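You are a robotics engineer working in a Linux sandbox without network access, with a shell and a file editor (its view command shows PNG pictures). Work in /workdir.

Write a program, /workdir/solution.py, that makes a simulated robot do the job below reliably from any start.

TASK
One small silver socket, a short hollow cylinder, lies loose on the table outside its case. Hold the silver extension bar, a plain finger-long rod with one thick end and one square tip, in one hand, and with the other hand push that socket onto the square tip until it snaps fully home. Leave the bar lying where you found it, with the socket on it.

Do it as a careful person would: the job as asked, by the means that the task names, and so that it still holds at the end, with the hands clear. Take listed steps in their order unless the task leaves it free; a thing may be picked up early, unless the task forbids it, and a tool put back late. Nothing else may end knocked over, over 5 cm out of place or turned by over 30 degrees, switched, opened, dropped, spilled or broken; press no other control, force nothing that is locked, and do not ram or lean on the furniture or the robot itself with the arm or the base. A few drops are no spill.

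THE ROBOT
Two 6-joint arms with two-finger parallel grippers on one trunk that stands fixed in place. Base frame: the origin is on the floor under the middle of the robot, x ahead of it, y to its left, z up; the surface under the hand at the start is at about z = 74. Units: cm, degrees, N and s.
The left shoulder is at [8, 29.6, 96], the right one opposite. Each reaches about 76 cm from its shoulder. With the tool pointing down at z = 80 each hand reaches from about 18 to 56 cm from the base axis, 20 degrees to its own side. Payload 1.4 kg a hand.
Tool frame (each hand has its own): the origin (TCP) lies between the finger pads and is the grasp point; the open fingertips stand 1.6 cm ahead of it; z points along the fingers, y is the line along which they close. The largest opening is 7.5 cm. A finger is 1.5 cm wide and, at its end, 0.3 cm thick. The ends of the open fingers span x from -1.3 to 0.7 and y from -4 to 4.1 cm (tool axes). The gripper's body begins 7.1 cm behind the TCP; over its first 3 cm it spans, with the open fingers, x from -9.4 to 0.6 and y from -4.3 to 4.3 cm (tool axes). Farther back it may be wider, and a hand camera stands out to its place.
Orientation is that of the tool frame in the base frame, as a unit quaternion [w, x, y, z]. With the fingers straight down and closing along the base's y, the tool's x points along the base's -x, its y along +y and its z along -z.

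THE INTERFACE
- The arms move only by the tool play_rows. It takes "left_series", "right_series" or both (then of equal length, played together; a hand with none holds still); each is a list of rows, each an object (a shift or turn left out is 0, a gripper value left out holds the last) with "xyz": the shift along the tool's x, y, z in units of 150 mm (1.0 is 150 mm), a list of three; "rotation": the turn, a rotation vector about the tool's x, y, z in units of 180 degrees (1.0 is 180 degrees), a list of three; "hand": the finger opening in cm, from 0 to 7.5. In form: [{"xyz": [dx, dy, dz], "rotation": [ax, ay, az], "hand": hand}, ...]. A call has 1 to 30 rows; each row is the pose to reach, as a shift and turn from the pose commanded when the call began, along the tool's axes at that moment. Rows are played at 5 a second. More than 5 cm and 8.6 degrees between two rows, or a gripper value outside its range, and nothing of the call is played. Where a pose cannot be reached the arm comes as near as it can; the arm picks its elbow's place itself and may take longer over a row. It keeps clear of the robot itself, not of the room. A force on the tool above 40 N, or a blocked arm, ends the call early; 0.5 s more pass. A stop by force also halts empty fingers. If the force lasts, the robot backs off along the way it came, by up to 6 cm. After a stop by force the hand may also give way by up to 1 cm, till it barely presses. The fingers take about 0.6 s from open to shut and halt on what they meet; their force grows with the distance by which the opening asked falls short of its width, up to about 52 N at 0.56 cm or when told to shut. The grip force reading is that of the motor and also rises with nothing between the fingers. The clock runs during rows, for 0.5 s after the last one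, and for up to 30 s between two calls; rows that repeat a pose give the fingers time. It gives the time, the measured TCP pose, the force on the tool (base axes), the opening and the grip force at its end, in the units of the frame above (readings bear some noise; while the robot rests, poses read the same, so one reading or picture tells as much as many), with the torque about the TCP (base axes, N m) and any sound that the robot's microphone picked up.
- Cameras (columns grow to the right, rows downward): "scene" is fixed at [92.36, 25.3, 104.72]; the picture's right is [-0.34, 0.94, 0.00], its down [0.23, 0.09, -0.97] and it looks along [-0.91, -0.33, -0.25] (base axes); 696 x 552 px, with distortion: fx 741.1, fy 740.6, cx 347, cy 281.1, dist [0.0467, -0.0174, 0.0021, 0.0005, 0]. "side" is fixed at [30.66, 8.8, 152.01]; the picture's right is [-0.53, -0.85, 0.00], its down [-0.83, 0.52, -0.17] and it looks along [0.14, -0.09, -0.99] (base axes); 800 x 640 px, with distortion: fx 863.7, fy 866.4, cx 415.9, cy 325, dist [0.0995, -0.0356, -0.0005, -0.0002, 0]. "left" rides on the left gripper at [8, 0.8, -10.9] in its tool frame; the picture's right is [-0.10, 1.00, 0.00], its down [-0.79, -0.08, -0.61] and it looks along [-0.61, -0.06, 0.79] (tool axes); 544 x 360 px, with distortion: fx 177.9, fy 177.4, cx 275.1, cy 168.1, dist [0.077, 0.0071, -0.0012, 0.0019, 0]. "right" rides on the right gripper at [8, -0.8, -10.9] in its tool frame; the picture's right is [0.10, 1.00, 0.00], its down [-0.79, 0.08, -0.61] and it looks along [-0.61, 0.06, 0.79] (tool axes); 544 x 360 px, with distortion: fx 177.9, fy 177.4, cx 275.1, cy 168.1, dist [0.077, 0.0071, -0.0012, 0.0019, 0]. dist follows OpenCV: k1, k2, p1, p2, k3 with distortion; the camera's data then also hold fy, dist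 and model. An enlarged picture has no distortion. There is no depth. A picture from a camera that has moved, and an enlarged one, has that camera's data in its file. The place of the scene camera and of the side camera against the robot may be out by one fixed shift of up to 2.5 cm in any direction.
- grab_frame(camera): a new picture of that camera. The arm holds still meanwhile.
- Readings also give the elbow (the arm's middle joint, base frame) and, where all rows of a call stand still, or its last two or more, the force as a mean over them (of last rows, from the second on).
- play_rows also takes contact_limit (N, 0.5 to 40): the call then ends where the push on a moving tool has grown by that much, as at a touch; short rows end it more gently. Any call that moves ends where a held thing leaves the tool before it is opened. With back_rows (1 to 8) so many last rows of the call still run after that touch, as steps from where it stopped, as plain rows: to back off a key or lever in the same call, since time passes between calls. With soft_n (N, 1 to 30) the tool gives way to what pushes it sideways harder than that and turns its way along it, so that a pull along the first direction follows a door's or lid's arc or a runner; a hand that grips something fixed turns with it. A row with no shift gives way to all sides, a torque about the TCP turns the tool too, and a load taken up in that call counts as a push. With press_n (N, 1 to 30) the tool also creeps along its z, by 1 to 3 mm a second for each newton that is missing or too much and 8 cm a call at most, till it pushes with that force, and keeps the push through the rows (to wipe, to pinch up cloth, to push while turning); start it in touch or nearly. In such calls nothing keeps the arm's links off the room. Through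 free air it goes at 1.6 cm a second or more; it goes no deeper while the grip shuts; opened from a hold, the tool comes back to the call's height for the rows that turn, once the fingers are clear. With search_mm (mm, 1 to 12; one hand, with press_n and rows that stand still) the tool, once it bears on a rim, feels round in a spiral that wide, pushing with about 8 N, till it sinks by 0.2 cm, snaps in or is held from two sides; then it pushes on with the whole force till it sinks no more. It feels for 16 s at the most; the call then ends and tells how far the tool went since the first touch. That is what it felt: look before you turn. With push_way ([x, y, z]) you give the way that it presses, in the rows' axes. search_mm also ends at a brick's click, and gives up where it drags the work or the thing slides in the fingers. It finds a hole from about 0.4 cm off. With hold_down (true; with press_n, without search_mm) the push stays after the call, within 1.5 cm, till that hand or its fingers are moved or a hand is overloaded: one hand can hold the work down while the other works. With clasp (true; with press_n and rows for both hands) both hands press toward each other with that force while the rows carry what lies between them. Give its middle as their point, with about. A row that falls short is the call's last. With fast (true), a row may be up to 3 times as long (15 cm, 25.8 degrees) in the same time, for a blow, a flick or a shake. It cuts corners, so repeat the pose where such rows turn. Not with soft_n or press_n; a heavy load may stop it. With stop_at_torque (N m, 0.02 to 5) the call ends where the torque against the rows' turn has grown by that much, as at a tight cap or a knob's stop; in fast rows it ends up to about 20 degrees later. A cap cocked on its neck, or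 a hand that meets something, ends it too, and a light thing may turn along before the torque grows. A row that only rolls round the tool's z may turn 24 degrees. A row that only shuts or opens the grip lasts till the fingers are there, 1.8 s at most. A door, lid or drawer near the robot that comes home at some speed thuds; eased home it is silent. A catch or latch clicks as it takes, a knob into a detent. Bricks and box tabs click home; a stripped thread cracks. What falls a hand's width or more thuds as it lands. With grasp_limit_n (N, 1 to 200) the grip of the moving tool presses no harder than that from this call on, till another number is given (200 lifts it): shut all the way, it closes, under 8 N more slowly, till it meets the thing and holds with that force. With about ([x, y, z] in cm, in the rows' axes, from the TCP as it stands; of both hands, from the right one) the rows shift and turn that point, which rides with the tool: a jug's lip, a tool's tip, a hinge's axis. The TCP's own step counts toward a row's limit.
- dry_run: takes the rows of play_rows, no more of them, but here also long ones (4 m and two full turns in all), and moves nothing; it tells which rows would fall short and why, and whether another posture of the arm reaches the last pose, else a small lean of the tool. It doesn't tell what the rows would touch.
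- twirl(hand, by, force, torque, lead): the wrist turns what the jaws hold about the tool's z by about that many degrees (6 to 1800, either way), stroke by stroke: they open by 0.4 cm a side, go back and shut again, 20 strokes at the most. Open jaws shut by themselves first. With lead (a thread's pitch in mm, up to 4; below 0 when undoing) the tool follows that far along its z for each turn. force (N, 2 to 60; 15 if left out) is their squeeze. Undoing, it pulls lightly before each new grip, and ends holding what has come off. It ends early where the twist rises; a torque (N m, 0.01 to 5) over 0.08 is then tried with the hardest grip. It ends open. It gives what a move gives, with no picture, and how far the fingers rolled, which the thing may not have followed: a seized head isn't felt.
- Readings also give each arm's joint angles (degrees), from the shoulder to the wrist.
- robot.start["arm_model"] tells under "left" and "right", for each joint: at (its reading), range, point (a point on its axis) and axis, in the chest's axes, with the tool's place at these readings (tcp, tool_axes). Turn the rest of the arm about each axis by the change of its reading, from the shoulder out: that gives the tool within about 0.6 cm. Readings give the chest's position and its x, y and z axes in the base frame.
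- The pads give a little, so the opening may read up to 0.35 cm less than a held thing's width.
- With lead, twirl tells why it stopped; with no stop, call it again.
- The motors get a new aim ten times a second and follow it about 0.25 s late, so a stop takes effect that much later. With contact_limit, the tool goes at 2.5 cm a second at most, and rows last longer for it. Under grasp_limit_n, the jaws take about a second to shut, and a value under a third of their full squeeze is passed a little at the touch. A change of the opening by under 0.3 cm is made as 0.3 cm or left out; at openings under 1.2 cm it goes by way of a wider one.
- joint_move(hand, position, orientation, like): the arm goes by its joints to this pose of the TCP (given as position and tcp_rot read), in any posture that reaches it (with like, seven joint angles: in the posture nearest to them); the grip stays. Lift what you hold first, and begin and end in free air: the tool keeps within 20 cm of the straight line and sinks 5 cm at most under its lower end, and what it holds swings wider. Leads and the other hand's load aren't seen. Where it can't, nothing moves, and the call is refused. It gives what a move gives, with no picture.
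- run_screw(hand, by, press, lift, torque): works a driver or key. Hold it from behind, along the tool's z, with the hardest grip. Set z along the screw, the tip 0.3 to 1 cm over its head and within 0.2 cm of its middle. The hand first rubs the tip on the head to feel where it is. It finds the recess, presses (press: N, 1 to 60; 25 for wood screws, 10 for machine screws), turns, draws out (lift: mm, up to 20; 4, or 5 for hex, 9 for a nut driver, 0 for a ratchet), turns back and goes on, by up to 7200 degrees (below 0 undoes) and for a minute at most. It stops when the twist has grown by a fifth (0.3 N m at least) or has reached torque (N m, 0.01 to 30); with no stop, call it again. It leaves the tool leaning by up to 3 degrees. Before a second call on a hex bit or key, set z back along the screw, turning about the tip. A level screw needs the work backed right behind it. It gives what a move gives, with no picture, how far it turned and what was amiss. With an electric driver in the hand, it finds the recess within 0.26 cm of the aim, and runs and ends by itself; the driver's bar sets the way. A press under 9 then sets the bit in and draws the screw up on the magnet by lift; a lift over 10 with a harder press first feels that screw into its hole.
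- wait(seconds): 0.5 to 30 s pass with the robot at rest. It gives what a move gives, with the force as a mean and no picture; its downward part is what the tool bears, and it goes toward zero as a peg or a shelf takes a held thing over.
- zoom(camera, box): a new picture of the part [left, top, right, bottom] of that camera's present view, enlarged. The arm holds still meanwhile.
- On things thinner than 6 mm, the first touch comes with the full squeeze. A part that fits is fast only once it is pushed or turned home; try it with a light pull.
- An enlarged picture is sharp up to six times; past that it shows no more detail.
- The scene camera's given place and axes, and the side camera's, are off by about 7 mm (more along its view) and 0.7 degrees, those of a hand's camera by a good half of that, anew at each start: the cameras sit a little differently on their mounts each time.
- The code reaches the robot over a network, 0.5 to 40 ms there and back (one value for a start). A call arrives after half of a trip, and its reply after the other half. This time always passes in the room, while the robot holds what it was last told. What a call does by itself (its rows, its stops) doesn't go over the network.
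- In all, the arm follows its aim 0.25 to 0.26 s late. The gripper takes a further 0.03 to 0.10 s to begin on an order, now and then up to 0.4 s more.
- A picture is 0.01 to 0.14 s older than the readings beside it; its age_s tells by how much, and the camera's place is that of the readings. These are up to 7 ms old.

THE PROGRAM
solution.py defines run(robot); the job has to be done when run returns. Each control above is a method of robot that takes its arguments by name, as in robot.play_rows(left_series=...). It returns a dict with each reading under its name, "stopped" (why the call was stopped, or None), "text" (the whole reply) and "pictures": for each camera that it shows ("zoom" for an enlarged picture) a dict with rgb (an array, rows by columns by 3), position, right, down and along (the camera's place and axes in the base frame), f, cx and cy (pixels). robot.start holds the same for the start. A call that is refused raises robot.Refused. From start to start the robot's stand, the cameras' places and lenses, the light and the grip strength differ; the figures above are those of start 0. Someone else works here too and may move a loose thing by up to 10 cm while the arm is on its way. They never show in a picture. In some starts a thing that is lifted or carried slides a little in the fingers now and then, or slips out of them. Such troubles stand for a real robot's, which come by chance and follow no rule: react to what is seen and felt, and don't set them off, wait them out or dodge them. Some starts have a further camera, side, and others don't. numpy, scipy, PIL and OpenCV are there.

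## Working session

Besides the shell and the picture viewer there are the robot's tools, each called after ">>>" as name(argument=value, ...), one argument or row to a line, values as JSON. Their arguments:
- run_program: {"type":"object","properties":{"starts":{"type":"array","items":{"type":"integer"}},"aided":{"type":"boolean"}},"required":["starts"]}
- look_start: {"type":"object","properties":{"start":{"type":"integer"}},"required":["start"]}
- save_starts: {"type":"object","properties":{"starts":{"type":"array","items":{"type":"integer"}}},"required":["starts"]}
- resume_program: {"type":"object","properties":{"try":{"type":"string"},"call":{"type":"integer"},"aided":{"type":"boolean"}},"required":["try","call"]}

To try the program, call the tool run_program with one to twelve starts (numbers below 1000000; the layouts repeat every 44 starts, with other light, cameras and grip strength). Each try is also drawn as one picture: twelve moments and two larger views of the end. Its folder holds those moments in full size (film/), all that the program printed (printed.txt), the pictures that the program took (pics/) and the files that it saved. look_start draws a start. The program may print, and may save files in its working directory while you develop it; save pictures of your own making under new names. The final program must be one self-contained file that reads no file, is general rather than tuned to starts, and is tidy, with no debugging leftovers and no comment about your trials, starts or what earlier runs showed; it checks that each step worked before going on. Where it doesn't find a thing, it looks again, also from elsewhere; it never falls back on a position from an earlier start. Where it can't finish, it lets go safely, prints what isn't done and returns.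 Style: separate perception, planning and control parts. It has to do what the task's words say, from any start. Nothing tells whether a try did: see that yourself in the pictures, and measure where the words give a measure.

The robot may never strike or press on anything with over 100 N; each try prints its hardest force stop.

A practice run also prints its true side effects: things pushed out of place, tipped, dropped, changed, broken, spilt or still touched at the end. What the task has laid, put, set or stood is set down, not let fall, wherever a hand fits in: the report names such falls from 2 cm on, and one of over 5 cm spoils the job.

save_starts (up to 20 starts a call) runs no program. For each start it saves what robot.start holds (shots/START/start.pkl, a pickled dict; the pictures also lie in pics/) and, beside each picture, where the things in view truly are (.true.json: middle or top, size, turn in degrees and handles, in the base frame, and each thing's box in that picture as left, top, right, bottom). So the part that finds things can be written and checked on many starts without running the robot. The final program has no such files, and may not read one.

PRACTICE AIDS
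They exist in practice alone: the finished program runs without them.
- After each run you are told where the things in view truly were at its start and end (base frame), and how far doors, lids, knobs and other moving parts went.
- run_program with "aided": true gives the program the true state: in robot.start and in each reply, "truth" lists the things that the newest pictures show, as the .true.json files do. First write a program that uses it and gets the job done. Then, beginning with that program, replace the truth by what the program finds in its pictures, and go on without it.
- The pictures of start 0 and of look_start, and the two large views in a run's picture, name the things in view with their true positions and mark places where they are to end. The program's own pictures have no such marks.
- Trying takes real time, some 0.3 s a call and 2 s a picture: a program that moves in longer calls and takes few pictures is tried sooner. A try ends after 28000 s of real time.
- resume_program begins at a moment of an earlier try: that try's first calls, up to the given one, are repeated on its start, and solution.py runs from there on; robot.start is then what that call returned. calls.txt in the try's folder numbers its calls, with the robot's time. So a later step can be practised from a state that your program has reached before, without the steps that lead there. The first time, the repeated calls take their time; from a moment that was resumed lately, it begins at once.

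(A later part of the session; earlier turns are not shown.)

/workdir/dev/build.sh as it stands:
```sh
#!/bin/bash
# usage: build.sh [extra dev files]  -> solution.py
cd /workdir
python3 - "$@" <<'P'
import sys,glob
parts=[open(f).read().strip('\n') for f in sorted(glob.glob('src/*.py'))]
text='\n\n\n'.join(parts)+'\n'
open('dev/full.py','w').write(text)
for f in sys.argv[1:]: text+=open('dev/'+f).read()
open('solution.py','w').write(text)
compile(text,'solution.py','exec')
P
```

```bash
cd /workdir && cat src/g_plan.py src/h_rig.py
```

```text
# ======================================================================================
# Planning
# ======================================================================================

CARRY_HEIGHT = 4.0  # low, so that a part that slips does not fall far

# How far the fingers lean toward the part's mating end, and how the hand is turned about the fingers.
# The working hold is for the pressing; the upright ones reach a part whichever way it points.
Hold = namedtuple("Hold", "lean turn")
WORKING_HOLD = Hold(32 * DEGREE, 0.0)
HOLDS = (WORKING_HOLD, Hold(0.0, 0.0), Hold(0.0, np.pi))


class Arm:
    """The joints of one arm.  Angles and poses may come in batches."""

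    STIFFNESS = np.array([8e3, 8e3, 8e3, 1e3, 1e3, 1e3])  # of the joints' servos, in N cm per radian

    def __init__(self, start, hand):
        model = start["arm_model"][hand]
        chest = frame(nearest_rotation(start["chest axes"]), start["chest position"])
        self.used = np.flatnonzero(np.any(model["axis"], axis=1))
        self.zero = np.radians(model["at"])[self.used]
        self.low, self.high = np.radians(model["range"])[self.used].T
        self.points = transform(chest, model["point"])[self.used]
        self.axes = unit(np.array(model["axis"])[self.used]) @ chest[:3, :3].T
        self.tool = chest @ frame(nearest_rotation(model["tool_axes"]), model["tcp"])

    def chain(self, angles, point=(0.0, 0.0, 0.0)):
        """The tool's pose, the Jacobian of a point of the tool, and the places of the joints."""
        link, places, axes = frame(origin=np.zeros(np.shape(angles)[:-1] + (3,))), [], []
        for pivot, axis, angle in zip(self.points, self.axes, np.moveaxis(angles - self.zero, -1, 0)):
            turn = rotation(np.multiply.outer(angle, axis))
            link = link @ frame(turn, pivot - turn @ pivot)
            places.append(link[..., :3, :3] @ pivot + link[..., :3, 3])
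            axes.append(link[..., :3, :3] @ axis)
        tool, places, axes = link @ self.tool, np.stack(places, -2), np.stack(axes, -2)
        levers = (tool[..., :3, :3] @ np.asarray(point) + tool[..., :3, 3])[..., None, :] - places
        return tool, np.swapaxes(np.concatenate([np.cross(axes, levers), axes], -1), -1, -2), places

    def pose(self, angles):
        return self.chain(angles)[0]

    def solve(self, goals, rounds=20):
        """Joint angles for tool poses, and their distance from the joints' limits (below 0: out of reach)."""
        toward = goals[..., :2, 3] - self.points[0, :2]
        angles = np.zeros(goals.shape[:-2] + (6,)) + np.radians([0, 30, 100, 20, 90, 0])
        angles[..., 0] = self.axes[0, 2] * np.arctan2(toward[..., 1], toward[..., 0])
        weights = np.array([1, 1, 1, 20, 20, 20.0])[:, None]
        for _ in range(rounds):
            tool, jacobian, _ = self.chain(angles)
            error, jacobian = steps_from(tool, 0.0, goals)[..., None] * weights, jacobian * weights
            transposed = np.swapaxes(jacobian, -1, -2)
            step = np.linalg.solve(transposed @ jacobian + np.eye(6), transposed @ error)[..., 0]
            step /= np.maximum(1.0, 2 * np.abs(step).max(-1, keepdims=True))
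            angles = np.clip(angles + step, self.low, self.high)
        margin = np.minimum(angles - self.low, self.high - angles).min(-1) / DEGREE
        return angles, margin - 5 * np.linalg.norm(error, axis=(-1, -2))


def hold_pose(part, hold=WORKING_HOLD):
    """How a part is to lie in the fingers: held by its rear end, with the fingertips just off the table."""
    axes = rotation([0.0, hold.lean - np.pi / 2, 0.0])
    return screw(hold.turn) @ frame(axes, [0.55, 0.0, 1.57] - (part.radius - 0.12) * axes[:, 0] - 0.55 * axes[:, 2])


def upright(pose):
    """The pose rolled about its own axis till its x points down."""
    return pose @ screw(np.arctan2(-pose[..., 2, 1], -pose[..., 2, 0]))


def roll_in_hand(held):
    return np.arctan2(-held[2, 1], held[2, 0])


def unrolled(held):
    return held @ screw(-roll_in_hand(held))


def grasp_pose(part, lying, hold=WORKING_HOLD):
    return upright(lying) @ inverse(hold_pose(part, hold))


def reaching_hold(arm, part, lying, wanted):
    """The wanted hold if the arm reaches it, or else the one that it reaches best."""
    margins = [arm.solve(grasp_pose(part, lying, hold))[1] for hold in HOLDS]
    return wanted if margins[HOLDS.index(wanted)] > 8.0 else HOLDS[np.argmax(margins)]


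def handy_place(arm, thing, wanted):
    """A pose on the free table near the robot, where a part can be laid and taken anew with the wanted hold."""
    places = np.array([lying_at(thing.part, [38.0, 8.0 * SIDE[thing.hand]], heading)
                       for heading in np.arange(24) * np.pi / 12])
    margins = [arm.solve(places @ inverse(held))[1] for held in (unrolled(thing.held), hold_pose(thing.part, wanted))]
    return places[np.minimum(*margins).argmax()]


def waiting_pose(hand, height):
    """A tool pose to the hand's own side, clear of the other arm's work."""
    return grasp_pose(BAR, level_frame([34.0, 26.0 * SIDE[hand], TABLE_Z + 0.8 + height], -SIDE[hand] * 60 * DEGREE))


def lookouts(arm, place):
    """Tool poses from which a hand's camera sees a part's last place, then the table ahead, near, aside and far."""
    views = [(36, 0, 0, 20), (30, 0, 0, 10), (33, 0, 35, 20), (33, 0, -35, 20), (40, 0, 0, 25)]
    if place is not None:
        way = place[:2, 3] - arm.points[0, :2]
        lean = np.interp(np.linalg.norm(way), [35, 55], [18, 30])
        views.insert(0, (*(place[:2, 3] - (0.7 * lean - 5) * unit(way)), np.arctan2(way[1], way[0]) / DEGREE, lean))
    for x, y, heading, lean in views:
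        yield frame(Rotation.from_euler("ZY", [heading, 180 - lean], degrees=True).as_matrix(), [x, y, TABLE_Z + 24.5])


def route(start, goal, pace):
    """Poses along a straight line, at most `pace` cm apart; a level part stays level on the way."""
    level = grasp_pose(BAR, level_frame([0.0, 0.0, 0.0], 0.0))[:3, :3]
    ends = Rotation.from_matrix(np.array([start, goal])[:, :3, :3] @ level.T).as_euler("ZYX")
    steps = max(np.linalg.norm(goal[:3, 3] - start[:3, 3]) / pace, np.abs(ends[1] - ends[0]).sum() / (6 * DEGREE))
    count = int(1.3 * steps) + 1
    share = np.arange(1, count + 1)[:, None] / count
    share -= 0.3 * np.sin(2 * np.pi * share) / (2 * np.pi)
    axes = Rotation.from_euler("ZYX", ends[0] + share * (ends[1] - ends[0])).as_matrix() @ level
    return frame(axes, start[:3, 3] + share * (goal[:3, 3] - start[:3, 3]))


class Meeting:
    """Where and how the hands bring the parts together.

    The hands are twisted against each other about the parts' axis by 45 to 90 degrees: that lines
    the squares up, keeps the grippers' bodies apart and gives the cameras two different views.
    """

    ASIDE = 9.0  # from there each camera sees the other part in full
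    BULK = np.array([[8.0, 0.0, -10.9, 1.0], [0.6, 5.0, -7.0, 1.0], [0.6, -5.0, -7.0, 1.0]]).T

    def __init__(self, arms, bar, socket):
        self.bar, self.socket, self.twist = bar, socket, self.twist_for(bar, socket)
        mean = np.array([36.0, 0.0, 0.0, 0.0])
        deviation = np.array([3.0, 8.0, 20 * DEGREE, 12 * DEGREE])
        for _ in range(4):
            choices = mean + deviation * RANDOM.normal(size=(150, 4))
            self.axis = self.axes_for(choices)
            best = choices[np.argsort(-self.comfort(arms) + 0.7 * np.abs(choices[:, 1]))[:15]]
            mean, deviation = best.mean(0), 1.2 * best.std(0)
        self.axis = self.axes_for(best[0])

    @staticmethod
    def twist_for(bar, socket):
        twist = (roll_in_hand(bar.held) + roll_in_hand(socket.held)) % (np.pi / 2)
        return twist if twist > np.pi / 4 else twist - np.pi / 2

    def axes_for(self, choices):
        x, y, heading, roll = np.moveaxis(choices, -1, 0)
        origin = np.stack([x, y, np.full_like(x, TABLE_Z + 0.8 + CARRY_HEIGHT)], -1)
        return level_frame(origin, heading - SIDE[self.bar.hand] * np.pi / 2) @ screw(roll)

    def comfort(self, arms):
        """The least distance from a joint limit, less a penalty for coming near the table."""
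        worst = np.inf
        for gap, aside in ((5.0, self.ASIDE), (SEATED_GAP, 0.0)):
            for hand, tools in self.tools(gap, aside).items():
                angles, margin = arms[hand].solve(tools, 12)
                wrist = arms[hand].chain(angles)[2][:, 3:, 2].min(1)
                lowest = np.minimum(wrist - 4.0, (tools @ self.BULK)[:, 2].min(1) - 2.0)
                worst = np.minimum(worst, margin - 5 * np.maximum(0.0, TABLE_Z + 3.0 - lowest))
        return worst

    def tools(self, gap, aside=0.0):
        """Both tool poses for a gap; the socket's hand may stand aside, toward the side that it leans to."""
        beside = shifted(self.axis, -np.sign(self.twist) * aside * self.axis[..., :3, 1])
        bar = self.axis @ screw(-self.twist / 2, -BAR.length - gap / 2)
        socket = beside @ screw(self.twist / 2, SOCKET.length + gap / 2) @ FACING
        return {self.bar.hand: bar @ inverse(unrolled(self.bar.held)),
                self.socket.hand: socket @ inverse(unrolled(self.socket.held))}


def touch(rows, push=0.0, side=(0.0, 0.0), gap=0.0, offset=0.0, tilt=0.0, roll=0.0):
    """A leg of Pressing: its rows, then the tip's force on the socket and the misfit to aim for at its end."""
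    return rows, np.r_[side, push, offset, offset, gap, np.radians([-tilt, tilt, roll])]


class Pressing:
    """Rows that make the soft arms press the parts together.

    A joint's torque grows with the angle by which it trails its command, so each joint is
    commanded ahead by just the angle that gives the wanted force at the contact.
    """

    def __init__(self, rig, pair):
        bar, socket = pair.things
        axes = (rig.tool(bar.hand) @ bar.held)[:3, :3]
        self.arms, self.rest, self.gains = rig.arms, {}, {}
        self.last, self.trim = np.zeros(9), np.r_[0.0, 0.0, 0.0, -pair.misfit()]
        for thing, sign in ((bar, 1.0), (socket, -1.0)):
            self.rest[thing.hand] = rig.angles(thing.hand)
            jacobian = rig.arms[thing.hand].chain(self.rest[thing.hand], on_axis(thing.held, thing.part.length))[1]
            self.gains[thing.hand] = sign * np.vstack([axes.T @ jacobian[:3] / Arm.STIFFNESS,
                                                       -np.linalg.solve(jacobian, block_diag(axes, axes)).T / 2])

    def paths(self, *legs):
        states = [self.last]
        for rows, end in legs:
            states += list(np.linspace(states[-1], end + self.trim, rows + 1)[1:])
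        self.last = states[-1]
        return {hand: self.arms[hand].pose(rest + np.array(states[1:]) @ self.gains[hand])
                for hand, rest in self.rest.items()}
# ======================================================================================
# Control: the arms
# ======================================================================================

class Rig:
    """Both arms: what they were told, what they read, and the moves that the job is made of."""

    FRICTION = np.radians([0.2, 0.8, 0.3, 0.4, 0.4, 0.4])  # by which a joint stops short of its command
    FINEST = np.radians([0.025, 0.025, 0.03, 0.05, 0.06, 0.12])  # joint errors that are left alone

    def __init__(self, robot):
        self.robot, self.reading, self.snapped = robot, robot.start, False
        self.arms = {hand: Arm(robot.start, hand) for hand in HANDS}
        self.commanded = {hand: self.reported(hand) for hand in HANDS}
        self.lag = {hand: np.outer([-1, 1], self.FRICTION) for hand in HANDS}

    def reported(self, hand):
        w, x, y, z = self.reading[hand + "_tcp_rot"]
        return frame(Rotation.from_quat([x, y, z, w]).as_matrix(), self.reading[hand + "_position"])

    def angles(self, hand):
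        """The joint angles, with their rounding reduced by means of the pose reading."""
        angles = np.radians(self.reading[hand + "_joint angles"])[self.arms[hand].used]
        tool, jacobian, _ = self.arms[hand].chain(angles)
        weights = 1 / np.repeat([0.012, 0.0008, 0.0006, 0.0006], 3)
        error = np.r_[steps_from(tool, 0.0, self.reported(hand)), np.zeros(6)]
        return angles + least_squares(np.vstack([jacobian, np.eye(6)]) * weights[:, None], error * weights)

    def tool(self, hand):
        return self.arms[hand].pose(self.angles(hand))

    def opening(self, hand):
        return self.reading[hand + "_width"]

    def rows(self, hand, poses, opening):
        steps = steps_from(np.eye(4), 0.0, inverse(self.commanded[hand]) @ poses)
        grip = {} if opening is None else {"hand": float(opening)}
        return [{"xyz": (step[:3] / 15).tolist(), "rotation": (step[3:] / np.pi).tolist(), **grip} for step in steps]

    def play(self, paths, opening=None):
        """Plays the hands' paths together; a shorter one waits at its end."""
        count = max(len(path) for path in paths.values())
        for first in range(0, count, 30):
            numbers = np.arange(first, min(first + 30, count))
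            pieces = {hand: np.asarray(path)[np.minimum(numbers, len(path) - 1)] for hand, path in paths.items()}
            series = {hand + "_series": self.rows(hand, piece, opening) for hand, piece in pieces.items()}
            try:
                self.reading = self.robot.play_rows(**series)
            except self.robot.Refused as refusal:
                raise Setback(f"a move was refused: {refusal}") from refusal
            self.snapped |= "snap" in self.reading["text"]
            if self.reading["stopped"]:
                self.commanded = {hand: self.reported(hand) for hand in HANDS}
                raise Setback(self.reading["stopped"].split(";")[0])
            self.commanded.update({hand: piece[-1] for hand, piece in pieces.items()})

    def move(self, goals, opening=None, pace=2.5):
        self.play({hand: [*route(self.commanded[hand], goal, pace), goal] for hand, goal in goals.items()}, opening)

    def grip(self, hand, opening, rows=4):
        self.play({hand: [self.commanded[hand]] * rows}, opening)

    def correction(self, hand, goal, point):
        """The error of a point of the tool, and joint steps against it that spare the stiffest joint."""
        tool, jacobian, _ = self.arms[hand].chain(self.angles(hand), point)
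        error = np.r_[transform(goal, point) - transform(tool, point), turn_between(tool, goal)]
        weights = np.repeat([1.0, 2.0, 0.05, 0.05], 3)
        system, wanted = np.vstack([jacobian, np.eye(6)]) * weights[:, None], np.r_[error, np.zeros(6)] * weights
        steps = least_squares(system, wanted)
        if abs(steps[1]) < 0.6 * DEGREE:
            steps = np.insert(least_squares(np.delete(system, 1, 1), wanted), 1, 0.0)
        return error, steps

    def settle(self, hand, goal, tolerance, point=(0.0, 0.0, 0.0), tries=7):
        """Brings a point of the tool to its goal against the joints' friction, which it learns."""
        lag = self.lag[hand]
        for _ in range(tries):
            error, steps = self.correction(hand, goal, point)
            if np.linalg.norm(error[:3]) < tolerance and np.linalg.norm(error[3:]) < 1.5 * DEGREE:
                return
            before, moving, ways = self.angles(hand), np.abs(steps) > self.FINEST, (steps > 0).astype(int)
            command = before + np.where(moving, steps + lag[ways, np.arange(6)], lag.mean(0))
            self.move({hand: self.arms[hand].pose(command)}, pace=1.5)
            after = self.angles(hand)
            for joint in np.flatnonzero(moving):
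                way = np.sign(steps[joint])
                if (after[joint] - before[joint]) * way > 0.06 * DEGREE:
                    lag[ways[joint], joint] += (command[joint] - after[joint] - lag[ways[joint], joint]) / 2
                else:
                    lag[ways[joint], joint] += way * 0.075 * DEGREE
            np.clip(lag, -3 * self.FRICTION, 3 * self.FRICTION, out=lag)

    def reach(self, hand, goal, tolerance, opening=None, point=(0.0, 0.0, 0.0)):
        self.move({hand: goal}, opening)
        self.settle(hand, goal, tolerance, point)

    def lower(self, hand, expected):
        """Lowers the hand by about this much, and on till the table stops it."""
        self.move({hand: raised(self.commanded[hand], -expected)}, pace=0.4)
        for _ in range(6):
            height = self.tool(hand)[2, 3]
            self.move({hand: raised(self.commanded[hand], -0.5)}, pace=0.3)
            if self.tool(hand)[2, 3] > height - 0.2:
                return
```

```bash
cd /workdir && cat src/i_job.py; cat dev/hooks.py
```

```text
# ======================================================================================
# Control: finding, taking and laying down
# ======================================================================================

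class Handler:
    """What one hand does with one part."""

    # Height over the grasp, opening, tolerance of the move, and the miss that still lets the hand go on.
    DESCENT = ((9.0, 7.5, 3.0, 4.0), (5.0, 5.5, 0.6, 2.0), (2.5, 4.0, 0.2, 1.0),
               (1.0, 3.4, 0.15, 0.7), (0.3, 3.0, 0.08, 0.5), (0.0, 3.0, 0.08, 0.45))

    def __init__(self, rig, camera, thing):
        self.rig, self.camera, self.thing = rig, camera, thing
        self.hand, self.arm = thing.hand, rig.arms[thing.hand]

    def rise(self, height, opening=None):
        self.rig.move({self.hand: raised(self.rig.commanded[self.hand], height)}, opening, 1.2)

    def back_off(self, distance):
        """Draws the hand back along the axis of its part."""
        tool = self.rig.commanded[self.hand]
        self.rig.move({self.hand: shifted(tool, -distance * (tool @ hold_pose(self.thing.part))[:3, 2])}, pace=1.2)

    def clear_table(self, height):
        shortfall = TABLE_Z + 1.3 + height - self.rig.commanded[self.hand][2, 3]
        if shortfall > 2.0:
            self.rise(shortfall)

    def stand_by(self):
        height = 14.0 if self.thing.held is None else CARRY_HEIGHT
        goal = waiting_pose(self.hand, height)
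        if apart(self.rig.commanded[self.hand], goal, 10.0) > 2.0:
            self.clear_table(min(height, 9.0))
            self.rig.move({self.hand: goal})

    def sight(self, poses, doubt, rolls=(0.0,), part=None):
        """Looks at the part near some poses in one place; gives the best fit, in the base frame."""
        part, tool = part or self.thing.part, self.rig.tool(self.hand)
        picture = self.camera.look_at(part, inverse(tool) @ poses[0], 1.3 + 2 * doubt)
        fit = self.camera.locate(picture, part, inverse(tool) @ poses, self.rig.opening(self.hand),
                                 (doubt, doubt, min(1.0 + 5 * doubt, 5.0), 6.0), rolls)
        return fit._replace(pose=tool @ fit.pose)

    def candidates(self):
        """Poses at which the part may lie, as seen from one lookout after another."""
        camera, part = self.camera, self.thing.part
        for lookout in lookouts(self.arm, self.thing.place):
            self.clear_table(9.0)
            self.rig.move({self.hand: lookout}, 7.5, 3.5)
            tool, opening = self.rig.tool(self.hand), self.rig.opening(self.hand)
            if not camera.calibrated:
                camera.calibrate(opening)
            eye = tool @ camera.mount
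            for spot in glinting_spots(camera.zoom([camera.matrix[0, 2], 0.0], 2.5), eye, part):
                picture = camera.zoom(*camera.framing(transform(inverse(tool), [spot]), part.length / 2 + 1.5))
                fit = camera.locate(picture, part, inverse(tool) @ rough_poses(picture, eye, part, spot),
                                    opening, (0.2, 0.25, 5.0, 10.0, 1.5), part.rolls()[::2])
                if fit.score > SEEN - 0.1:
                    yield on_table(part, tool @ fit.pose, eye)
                    break

    def approach(self, lying, wanted):
        """Brings the open fingers round the part, looking at each step; tells the hold, or None if the part is lost."""
        rig, part, step = self.rig, self.thing.part, 0
        for _ in range(len(self.DESCENT) + 7):
            height, opening, tolerance, allowed = self.DESCENT[step]
            if step < 2:
                hold = reaching_hold(self.arm, part, lying, wanted)
            before = rig.tool(self.hand)
            rig.reach(self.hand, raised(grasp_pose(part, lying, hold), height), tolerance, opening)
            doubt = min(0.15 + 0.12 * apart(before, rig.tool(self.hand), 10.0), 1.7)
            if step < 2:
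                fit = self.sight([lying, reversed_pose(part, lying)], doubt, part.rolls())
            else:
                fit = self.sight([lying], doubt)
            if fit.score < SEEN:
                return None
            lying = self.thing.place = fit.pose
            step += apart(rig.tool(self.hand), raised(grasp_pose(part, lying, hold), height), 4.0) < allowed
            if step == len(self.DESCENT):
                return hold
        return None

    def take(self, wanted):
        """Finds the part and shuts the fingers on it."""
        thing = self.thing
        thing.hold = next(filter(None, (self.approach(lying, wanted) for lying in self.candidates())), None)
        if thing.hold is None:
            raise Setback(f"the {thing.part.name} was not found within reach")
        roll = roll_in_hand(inverse(self.rig.tool(self.hand)) @ thing.place)
        thing.held = hold_pose(thing.part, thing.hold) @ screw(roll)
        self.rig.grip(self.hand, 0.0, 6)

    def has_lost_it(self):
        """Notes where the held part is, and whether the fingers have shut on nothing."""
        thing = self.thing
        if thing.held is not None:
            thing.place = self.rig.tool(self.hand) @ thing.held
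            if self.rig.opening(self.hand) < thing.part.radius:
                thing.held = thing.hold = None
        return thing.held is None

    def check_hold(self):
        """Measures how the part lies in the fingers."""
        thing = self.thing
        if self.has_lost_it():
            raise Setback(f"the {thing.part.name} is not in the fingers")
        fit = self.sight([thing.place], 0.35, np.radians([-15, 0, 15]))
        if fit.score > SEEN:
            thing.held = inverse(self.rig.tool(self.hand)) @ fit.pose
        if fit.score < SEEN or (thing.hold and apart(unrolled(thing.held), hold_pose(thing.part, thing.hold), 2.0) > 1.0):
            thing.hold = None

    def lay_down(self, lying):
        thing, hand = self.thing, self.hand
        goal = upright(lying) @ inverse(unrolled(thing.held))
        self.clear_table(CARRY_HEIGHT)
        self.rig.move({hand: raised(goal, CARRY_HEIGHT)})
        self.rig.reach(hand, raised(goal, 1.2), 0.15)
        self.rig.lower(hand, 1.2)
        thing.held, thing.hold, thing.place = None, None, lying
        for opening in (1.9, 2.4, 3.2):
            self.rig.grip(hand, opening, 3)
        self.rise(5.5)


# ======================================================================================
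# Control: joining the parts
# ======================================================================================

class Joiner:
    """What both hands do together."""

    PRELOAD, OFFSET, TILT = 2.5, 0.32, 8.5  # of the tip as it lands on the socket: N, cm and degrees
    SWEEPS = (((2.3, 0.3), 0.0), ((0.6, 2.3), 0.0), ((2.3, 1.0), 3.0), ((1.0, 2.3), -3.0), ((1.2, 1.2), 0.0))

    def __init__(self, rig, cameras, bar, socket):
        self.rig, self.cameras, self.bar, self.socket = rig, cameras, bar, socket
        self.pair = self.pressing = None

    def meet(self):
        """Brings the hands into each other's view, twisted so that the two squares agree."""
        rig, bar, socket = self.rig, self.bar, self.socket
        for _ in range(3):
            meeting = Meeting(rig.arms, bar, socket)
            distant = meeting.tools(16.0, meeting.ASIDE)
            for hand in sorted(HANDS, key=lambda hand: SIDE[hand] * rig.commanded[hand][1, 3]):
                rig.move({hand: distant[hand]})
            rig.move(meeting.tools(5.0, meeting.ASIDE))
            self.pair = Pair(rig, self.cameras, bar, socket)
            self.pair.look(HEX_ROLLS)
            if abs(Meeting.twist_for(bar, socket) - meeting.twist) < 10 * DEGREE:
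                return
            rig.move(distant)
        raise Setback("the roll of the squares is not clear")

    def line_up(self):
        """Brings the socket's square hole in front of the tip."""
        socket = self.socket
        for gap, tolerance, drift in ((4.0, 0.4, 0.4), (1.5, 0.2, 0.15)):
            self.rig.reach(socket.hand, self.pair.socket_tool(gap), tolerance, point=on_axis(socket.held, SOCKET.length))
            self.pair.loosen_skew(drift, 3 * drift)
            self.pair.look()
        self.pressing = Pressing(self.rig, self.pair)

    def press(self, *legs):
        self.rig.play(self.pressing.paths(*legs))
        return self.pair.misfit()

    def land(self):
        """Sets the tip down tilted and off centre, so that one corner dips into the hole; gives the gap then read."""
        stance = {"offset": self.OFFSET, "tilt": self.TILT}
        for _ in range(7):
            misfit = self.press(touch(6, gap=1.5, **stance), touch(5, **stance), touch(4, self.PRELOAD, **stance))
            if misfit[:2].min() > 0.09 and misfit[:2].max() < 0.62:
                return misfit[2]
            self.pressing.trim[3:5] += 0.85 * (self.OFFSET - misfit[:2])
        raise Setback("the tip could not be set on the socket")

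    def engage(self):
        """Slides the dipped corner to the hole's corner, straightens up, and tries whether the tip goes deeper."""
        rim = self.land()
        misfit = self.press(*[touch(4, self.PRELOAD, side, tilt=self.TILT, roll=roll) for side, roll in self.SWEEPS])
        if np.abs(misfit[:2]).max() < 0.4:
            misfit = self.press(touch(10, 3.5, (1.0, 1.0)), touch(3, 5.0), touch(3, 8.0), touch(1, 8.0))
            if misfit[2] < rim - 0.5 and np.abs(misfit[:2]).max() < 0.45:
                return
        self.press(touch(8, gap=1.5))
        raise Setback("the tip did not find the hole")

    def press_home(self):
        """Presses till the socket snaps, and tries it with a light pull."""
        for force in (24.0, 30.0):
            pressed = self.press(touch(10, force), touch(4, force), touch(9, self.PRELOAD), touch(2, self.PRELOAD))[2]
            if self.rig.snapped:
                break
        self.rig.snapped = self.press(touch(4, -4.0), touch(1, -4.0))[2] < pressed + 1.3
        if not self.rig.snapped:
            raise Setback("the socket did not snap home")
        self.press(touch(4, 1.0), touch(2))


# ======================================================================================
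# Control: the job
# ======================================================================================

class Job:
    TRIES = 16

    def __init__(self, robot):
        self.rig = Rig(robot)
        self.cameras = {hand: Camera(robot, hand, self.rig.reported(hand)) for hand in HANDS}
        self.bar, self.socket = Thing(BAR, "left"), Thing(SOCKET, "right")
        self.handlers = {thing.hand: Handler(self.rig, self.cameras[thing.hand], thing)
                         for thing in (self.bar, self.socket)}
        self.home = self.home_hold = None

    def fetch(self, thing, wanted):
        """Gets a part into its hand with the wanted hold, by way of a handier place if need be."""
        handler = self.handlers[thing.hand]
        for _ in range(3):
            if thing.hold == wanted:
                return
            self.handlers[OTHER[thing.hand]].stand_by()
            if thing.held is not None:
                handler.lay_down(handy_place(handler.arm, thing, wanted))
            handler.take(wanted)
            if thing is self.bar and self.home is None:
                self.home, self.home_hold = thing.place, thing.hold
            handler.rise(CARRY_HEIGHT)
            handler.check_hold()
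        if thing.hold != wanted:
            raise Setback(f"the {thing.part.name} is not held well")

    def join(self):
        self.fetch(self.bar, WORKING_HOLD)
        self.fetch(self.socket, WORKING_HOLD)
        joiner = Joiner(self.rig, self.cameras, self.bar, self.socket)
        joiner.meet()
        joiner.line_up()
        joiner.engage()
        joiner.press_home()

    def take_stock(self):
        """Finds out what the hands hold, leaves a fitted socket to the bar, and takes the hands apart."""
        rig, bar, socket = self.rig, self.bar, self.socket
        bar_handler, socket_handler = self.handlers[bar.hand], self.handlers[socket.hand]
        bar.part = FITTED_BAR if rig.snapped else BAR
        bar_is_loose, socket_is_loose = bar_handler.has_lost_it(), socket_handler.has_lost_it()
        if rig.snapped and not socket_is_loose:
            if bar_is_loose:
                bar_handler.back_off(4.0)
                bar_handler.stand_by()
                socket_handler.lay_down(lying_at(SOCKET, socket.place[:2, 3], heading_of(socket.place)))
            else:
                socket.held = socket.hold = None
                rig.grip(socket.hand, 4.0, 5)
        if apart(*map(rig.tool, HANDS), 0.0) < 14.0:
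            socket_handler.back_off(5.0)
        for handler in self.handlers.values():
            if handler.thing.held is not None:
                handler.check_hold()

    def put_back(self):
        """Lays the bar where it was found, and looks whether it lies there with the socket on it."""
        bar, handler = self.bar, self.handlers[self.bar.hand]
        self.fetch(bar, self.home_hold)
        self.handlers[self.socket.hand].stand_by()
        handler.lay_down(self.home)
        fitted, bare = (handler.sight([self.home], 1.0, BAR.rolls(), part) for part in (FITTED_BAR, BAR))
        if bare.score > max(fitted.score + 0.05, SEEN):
            self.rig.snapped = False
            raise Setback("the socket has come off the bar")
        if fitted.score < SEEN or apart(upright(fitted.pose), upright(self.home), 5.0) > 2.5:
            raise Setback("the bar does not lie where it was found")

    def let_go(self):
        """Lays down whatever is still held, and takes both hands clear."""
        for thing in (self.socket, self.bar):
            handler = self.handlers[thing.hand]
            if not handler.has_lost_it():
                self.handlers[OTHER[thing.hand]].stand_by()
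                at_home = thing is self.bar and thing.hold == self.home_hold
                handler.lay_down(self.home if at_home else handy_place(handler.arm, thing, WORKING_HOLD))
        for handler in self.handlers.values():
            handler.stand_by()

    def work(self):
        self.take_stock()
        if not self.rig.snapped:
            self.join()
            self.take_stock()
        self.put_back()


def persist(steps, tries):
    """Runs the steps till they get through, and tells whether they did."""
    for _ in range(tries):
        try:
            for step in steps:
                step()
            return True
        except Setback as setback:
            print("Setback:", setback)
    return False


def run(robot):
    job = Job(robot)
    done = persist([job.work], Job.TRIES)
    persist([job.take_stock, job.let_go], 4)
    if done:
        print("The socket is on the bar, and the bar lies where it was found.")
    elif job.rig.snapped:
        print("Not done: the socket is on the bar, but the bar was not seen back in its place.")
    else:
        print("Not done: the socket is not on the bar.")


# ---- development hooks
import pickle, time, sys, builtins
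np.set_printoptions(precision=2, suppress=True, linewidth=200)
LOG = []
def log(*a):
    LOG.append(' '.join(str(x) for x in a)); open('log.txt', 'a').write(LOG[-1] + '\n')
class Proxy:
    def __init__(s, robot, calls=0):
        s._r = robot; s.calls = calls; s.start = robot.start; s.Refused = robot.Refused; s.truth = {}; s.clock = 0; s.trace = []
    def __getattr__(s, name):
        f = getattr(s._r, name)
        def call(**kw):
            r = f(**kw); s.calls += 1; s.clock = r.get('clock', s.clock)
            for t in r.get('truth') or []:
                if t['name'] in ('extension bar', '10 mm socket'): s.truth[t['name']] = t
            if name == 'zoom' and r.get('truth'):
                tt = [(t['name'][:3], t.get('centre'), t.get('yaw'), t.get('tilt')) for t in r['truth'] if t['name'] in ('extension bar', '10 mm socket')]
                if tt: log(f'  truth #{s.calls} t={s.clock}', tt)
            ex = [l for l in r['text'].split('\n') if l and not l.startswith(('left_', 'right_', 'clock', 'chest', 'right joints allow', 'left joints allow'))]
            if name != 'zoom':
                s.trace.append((s.calls, {k: v for k, v in r.items() if k not in ('pictures', 'truth', 'text')}))
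                if ex or r['stopped']: log(f'#{s.calls} t={s.clock}', r['stopped'], [e[:200] for e in ex])
            return r
        return call
PX = [None]
_fit_shape = fit_shape
_Picture_init = Picture.__init__
def _pinit(self, data): _Picture_init(self, data); self.call = PX[0].calls if PX[0] else 0
Picture.__init__ = _pinit
def resumed(robot, path):
    import re
    PX[0] = Proxy(robot, int(re.search(r'state_(\d+)', path).group(1))); st = Unpick(open('/workdir/runs/' + path, 'rb')).load(); JOB[0] = st[0]; return st
def fit_shape(picture, shape, expected, covariance, pivot=0.0, hides=None, rolls=(0.0,)):
    t = time.process_time(); fit, roll = _fit_shape(picture, shape, expected, covariance, pivot, hides, rolls)
    if not hasattr(picture, 'fits'): picture.fits = []
    picture.fits.append((shape, fit, hides))
    im = cv2.resize(cv2.cvtColor(picture.rgb, cv2.COLOR_RGB2BGR), None, fx=1.5, fy=1.5, interpolation=cv2.INTER_CUBIC)
    best = {}
    for sh, f, h in picture.fits:
        k = getattr(sh, 'name', 'fingers')
        if k not in best or f.score > best[k][1].score: best[k] = (sh, f, h)
    for i, (sh, f, h) in enumerate(best.values()):
        e = Search(picture, sh, f.pose, np.eye(6), 0, h).edges(f.pose)
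        for p in picture.pixels(transform(f.pose, e.points)):
            if np.abs(p).max() < 5000: cv2.circle(im, tuple(int(v) for v in ((p + .5) * 1.5 - .5) * 4), 4, (0, 255, 0) if i == 0 else (0, 0, 255), -1, cv2.LINE_AA, 2)
    cv2.putText(im, ' '.join(f'{f.score:.2f}' for _, f, _ in picture.fits), (5, 530), 0, .9, (255, 0, 255), 2)
    cv2.imwrite(f'o{picture.call:03d}.jpg', im)
    d = steps_from(expected @ screw(roll), pivot, fit.pose)
    log(f'  fit #{picture.call} {getattr(shape, "name", "fingers")} {fit.score:.2f} roll {np.degrees(roll):.0f} d {d[:3]} {np.degrees(d[3:]).round(1)}')
    return fit, roll
_spots = glinting_spots
def glinting_spots(picture, eye, part, *a, **k):
    S = _spots(picture, eye, part, *a, **k); log(f'  spots #{PX[0].calls} {part.name}', [p[:2].tolist() for p in S]); return S
def brief(pair):
    m = pair.misfit(); return f'{m[:3]} {np.degrees(m[3:]).round(1)}'
_look = Pair.look
def look(self, *a, **k):
    before = brief(self)
    try: _look(self, *a, **k)
    finally: log(f' look #{PX[0].calls} {before} -> {brief(self)}')
Pair.look = look
class Pick(pickle.Pickler):
    def persistent_id(s, o):
        if isinstance(o, Proxy): return 'robot'
        for n in ('BAR', 'SOCKET', 'FITTED_BAR'):
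            if o is globals()[n]: return n
        if isinstance(o, type) and globals().get(o.__name__) is o: return o.__name__
class Unpick(pickle.Unpickler):
    def persistent_load(s, n): return PX[0] if n == 'robot' else globals()[n]
def checkpoint(name, *state):
    try: Pick(open(f'state_{PX[0].calls}_{name}.pkl', 'wb')).dump(state)
    except Exception as e: log('no checkpoint', repr(e))
JOB = [None]
_job_init = Job.__init__
def _ji(self, robot): _job_init(self, robot); JOB[0] = self
Job.__init__ = _ji
def traced(cls, name):
    f = getattr(cls, name)
    def g(self, *a, **k):
        log(f'{name} #{PX[0].calls} t={PX[0].clock}', getattr(self, 'hand', '')); checkpoint(name, JOB[0], self, *a)
        r = f(self, *a, **k)
        if name == 'check_hold' and self.thing.held is not None:
            d = steps_from(hold_pose(self.thing.part), 0, unrolled(self.thing.held)); log('  held', self.hand, d[:3], np.degrees(d[3:]).round(1), 'roll', round(np.degrees(roll_in_hand(self.thing.held))), self.thing.hold)
        return r
    setattr(cls, name, g)
for _c, _ns in ((Handler, 'take check_hold lay_down'), (Joiner, 'meet engage press_home'), (Job, 'take_stock put_back')):
    for _n in _ns.split(): traced(_c, _n)
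def print(*a): log('PRINT', f'#{PX[0].calls}', *a); builtins.print(*[str(x)[:90] for x in a])
_run = run
def run(robot):
    PX[0] = Proxy(robot)
    try: _run(PX[0])
    finally:
        pickle.dump(PX[0].trace, open('trace.pkl', 'wb')); log('end', PX[0].calls, PX[0].clock, 'cpu', round(time.process_time()))
CUR = [None]
_pressing_init = Pressing.__init__
def _pi(self, rig, pair): _pressing_init(self, rig, pair); CUR[0] = (self, pair); self.fresh = False; log('  pressing from', brief(pair))
Pressing.__init__ = _pi
_paths = Pressing.paths
def _pp(self, *legs): self.fresh = True; self.legs = legs; return _paths(self, *legs)
Pressing.paths = _pp
_play = Rig.play
def _pl(self, *a, **k):
    _play(self, *a, **k)
    if CUR[0] and CUR[0][0].fresh:
        pr, pair = CUR[0]; pr.fresh = False
        log(f'  press #{PX[0].calls} F {pr.last[:3]} trim {pr.trim[3:6]} -> {brief(pair)}')
Rig.play = _pl
```

```bash
cd /workdir && dev/build.sh hooks.py && wc solution.py && ls runs | tail -5; cat summ.py
```

```text
 1391  8027 70100 solution.py
028_start18
028_start19
028_start20
028_start21
028_start22
import json,glob,pickle,numpy as np,os
for s in range(48):
    if not os.path.exists(f'shots/{s}'): continue
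    th={}
    for f in glob.glob(f'shots/{s}/pics/*.true.json'):
        for t in json.load(open(f))['things']: th.setdefault(t['name'],t)
    d=pickle.load(open(f'shots/{s}/start.pkl','rb'))
    print(s,list(d['pictures']),d['left_position'],d['right_position'],d['chest position'])
    for n,t in th.items():
        if 'hex key' in n: continue
        print('    ',n,t['centre'],t.get('size'),t.get('yaw'),t.get('tilt'),t.get('foot_top_z'))
```

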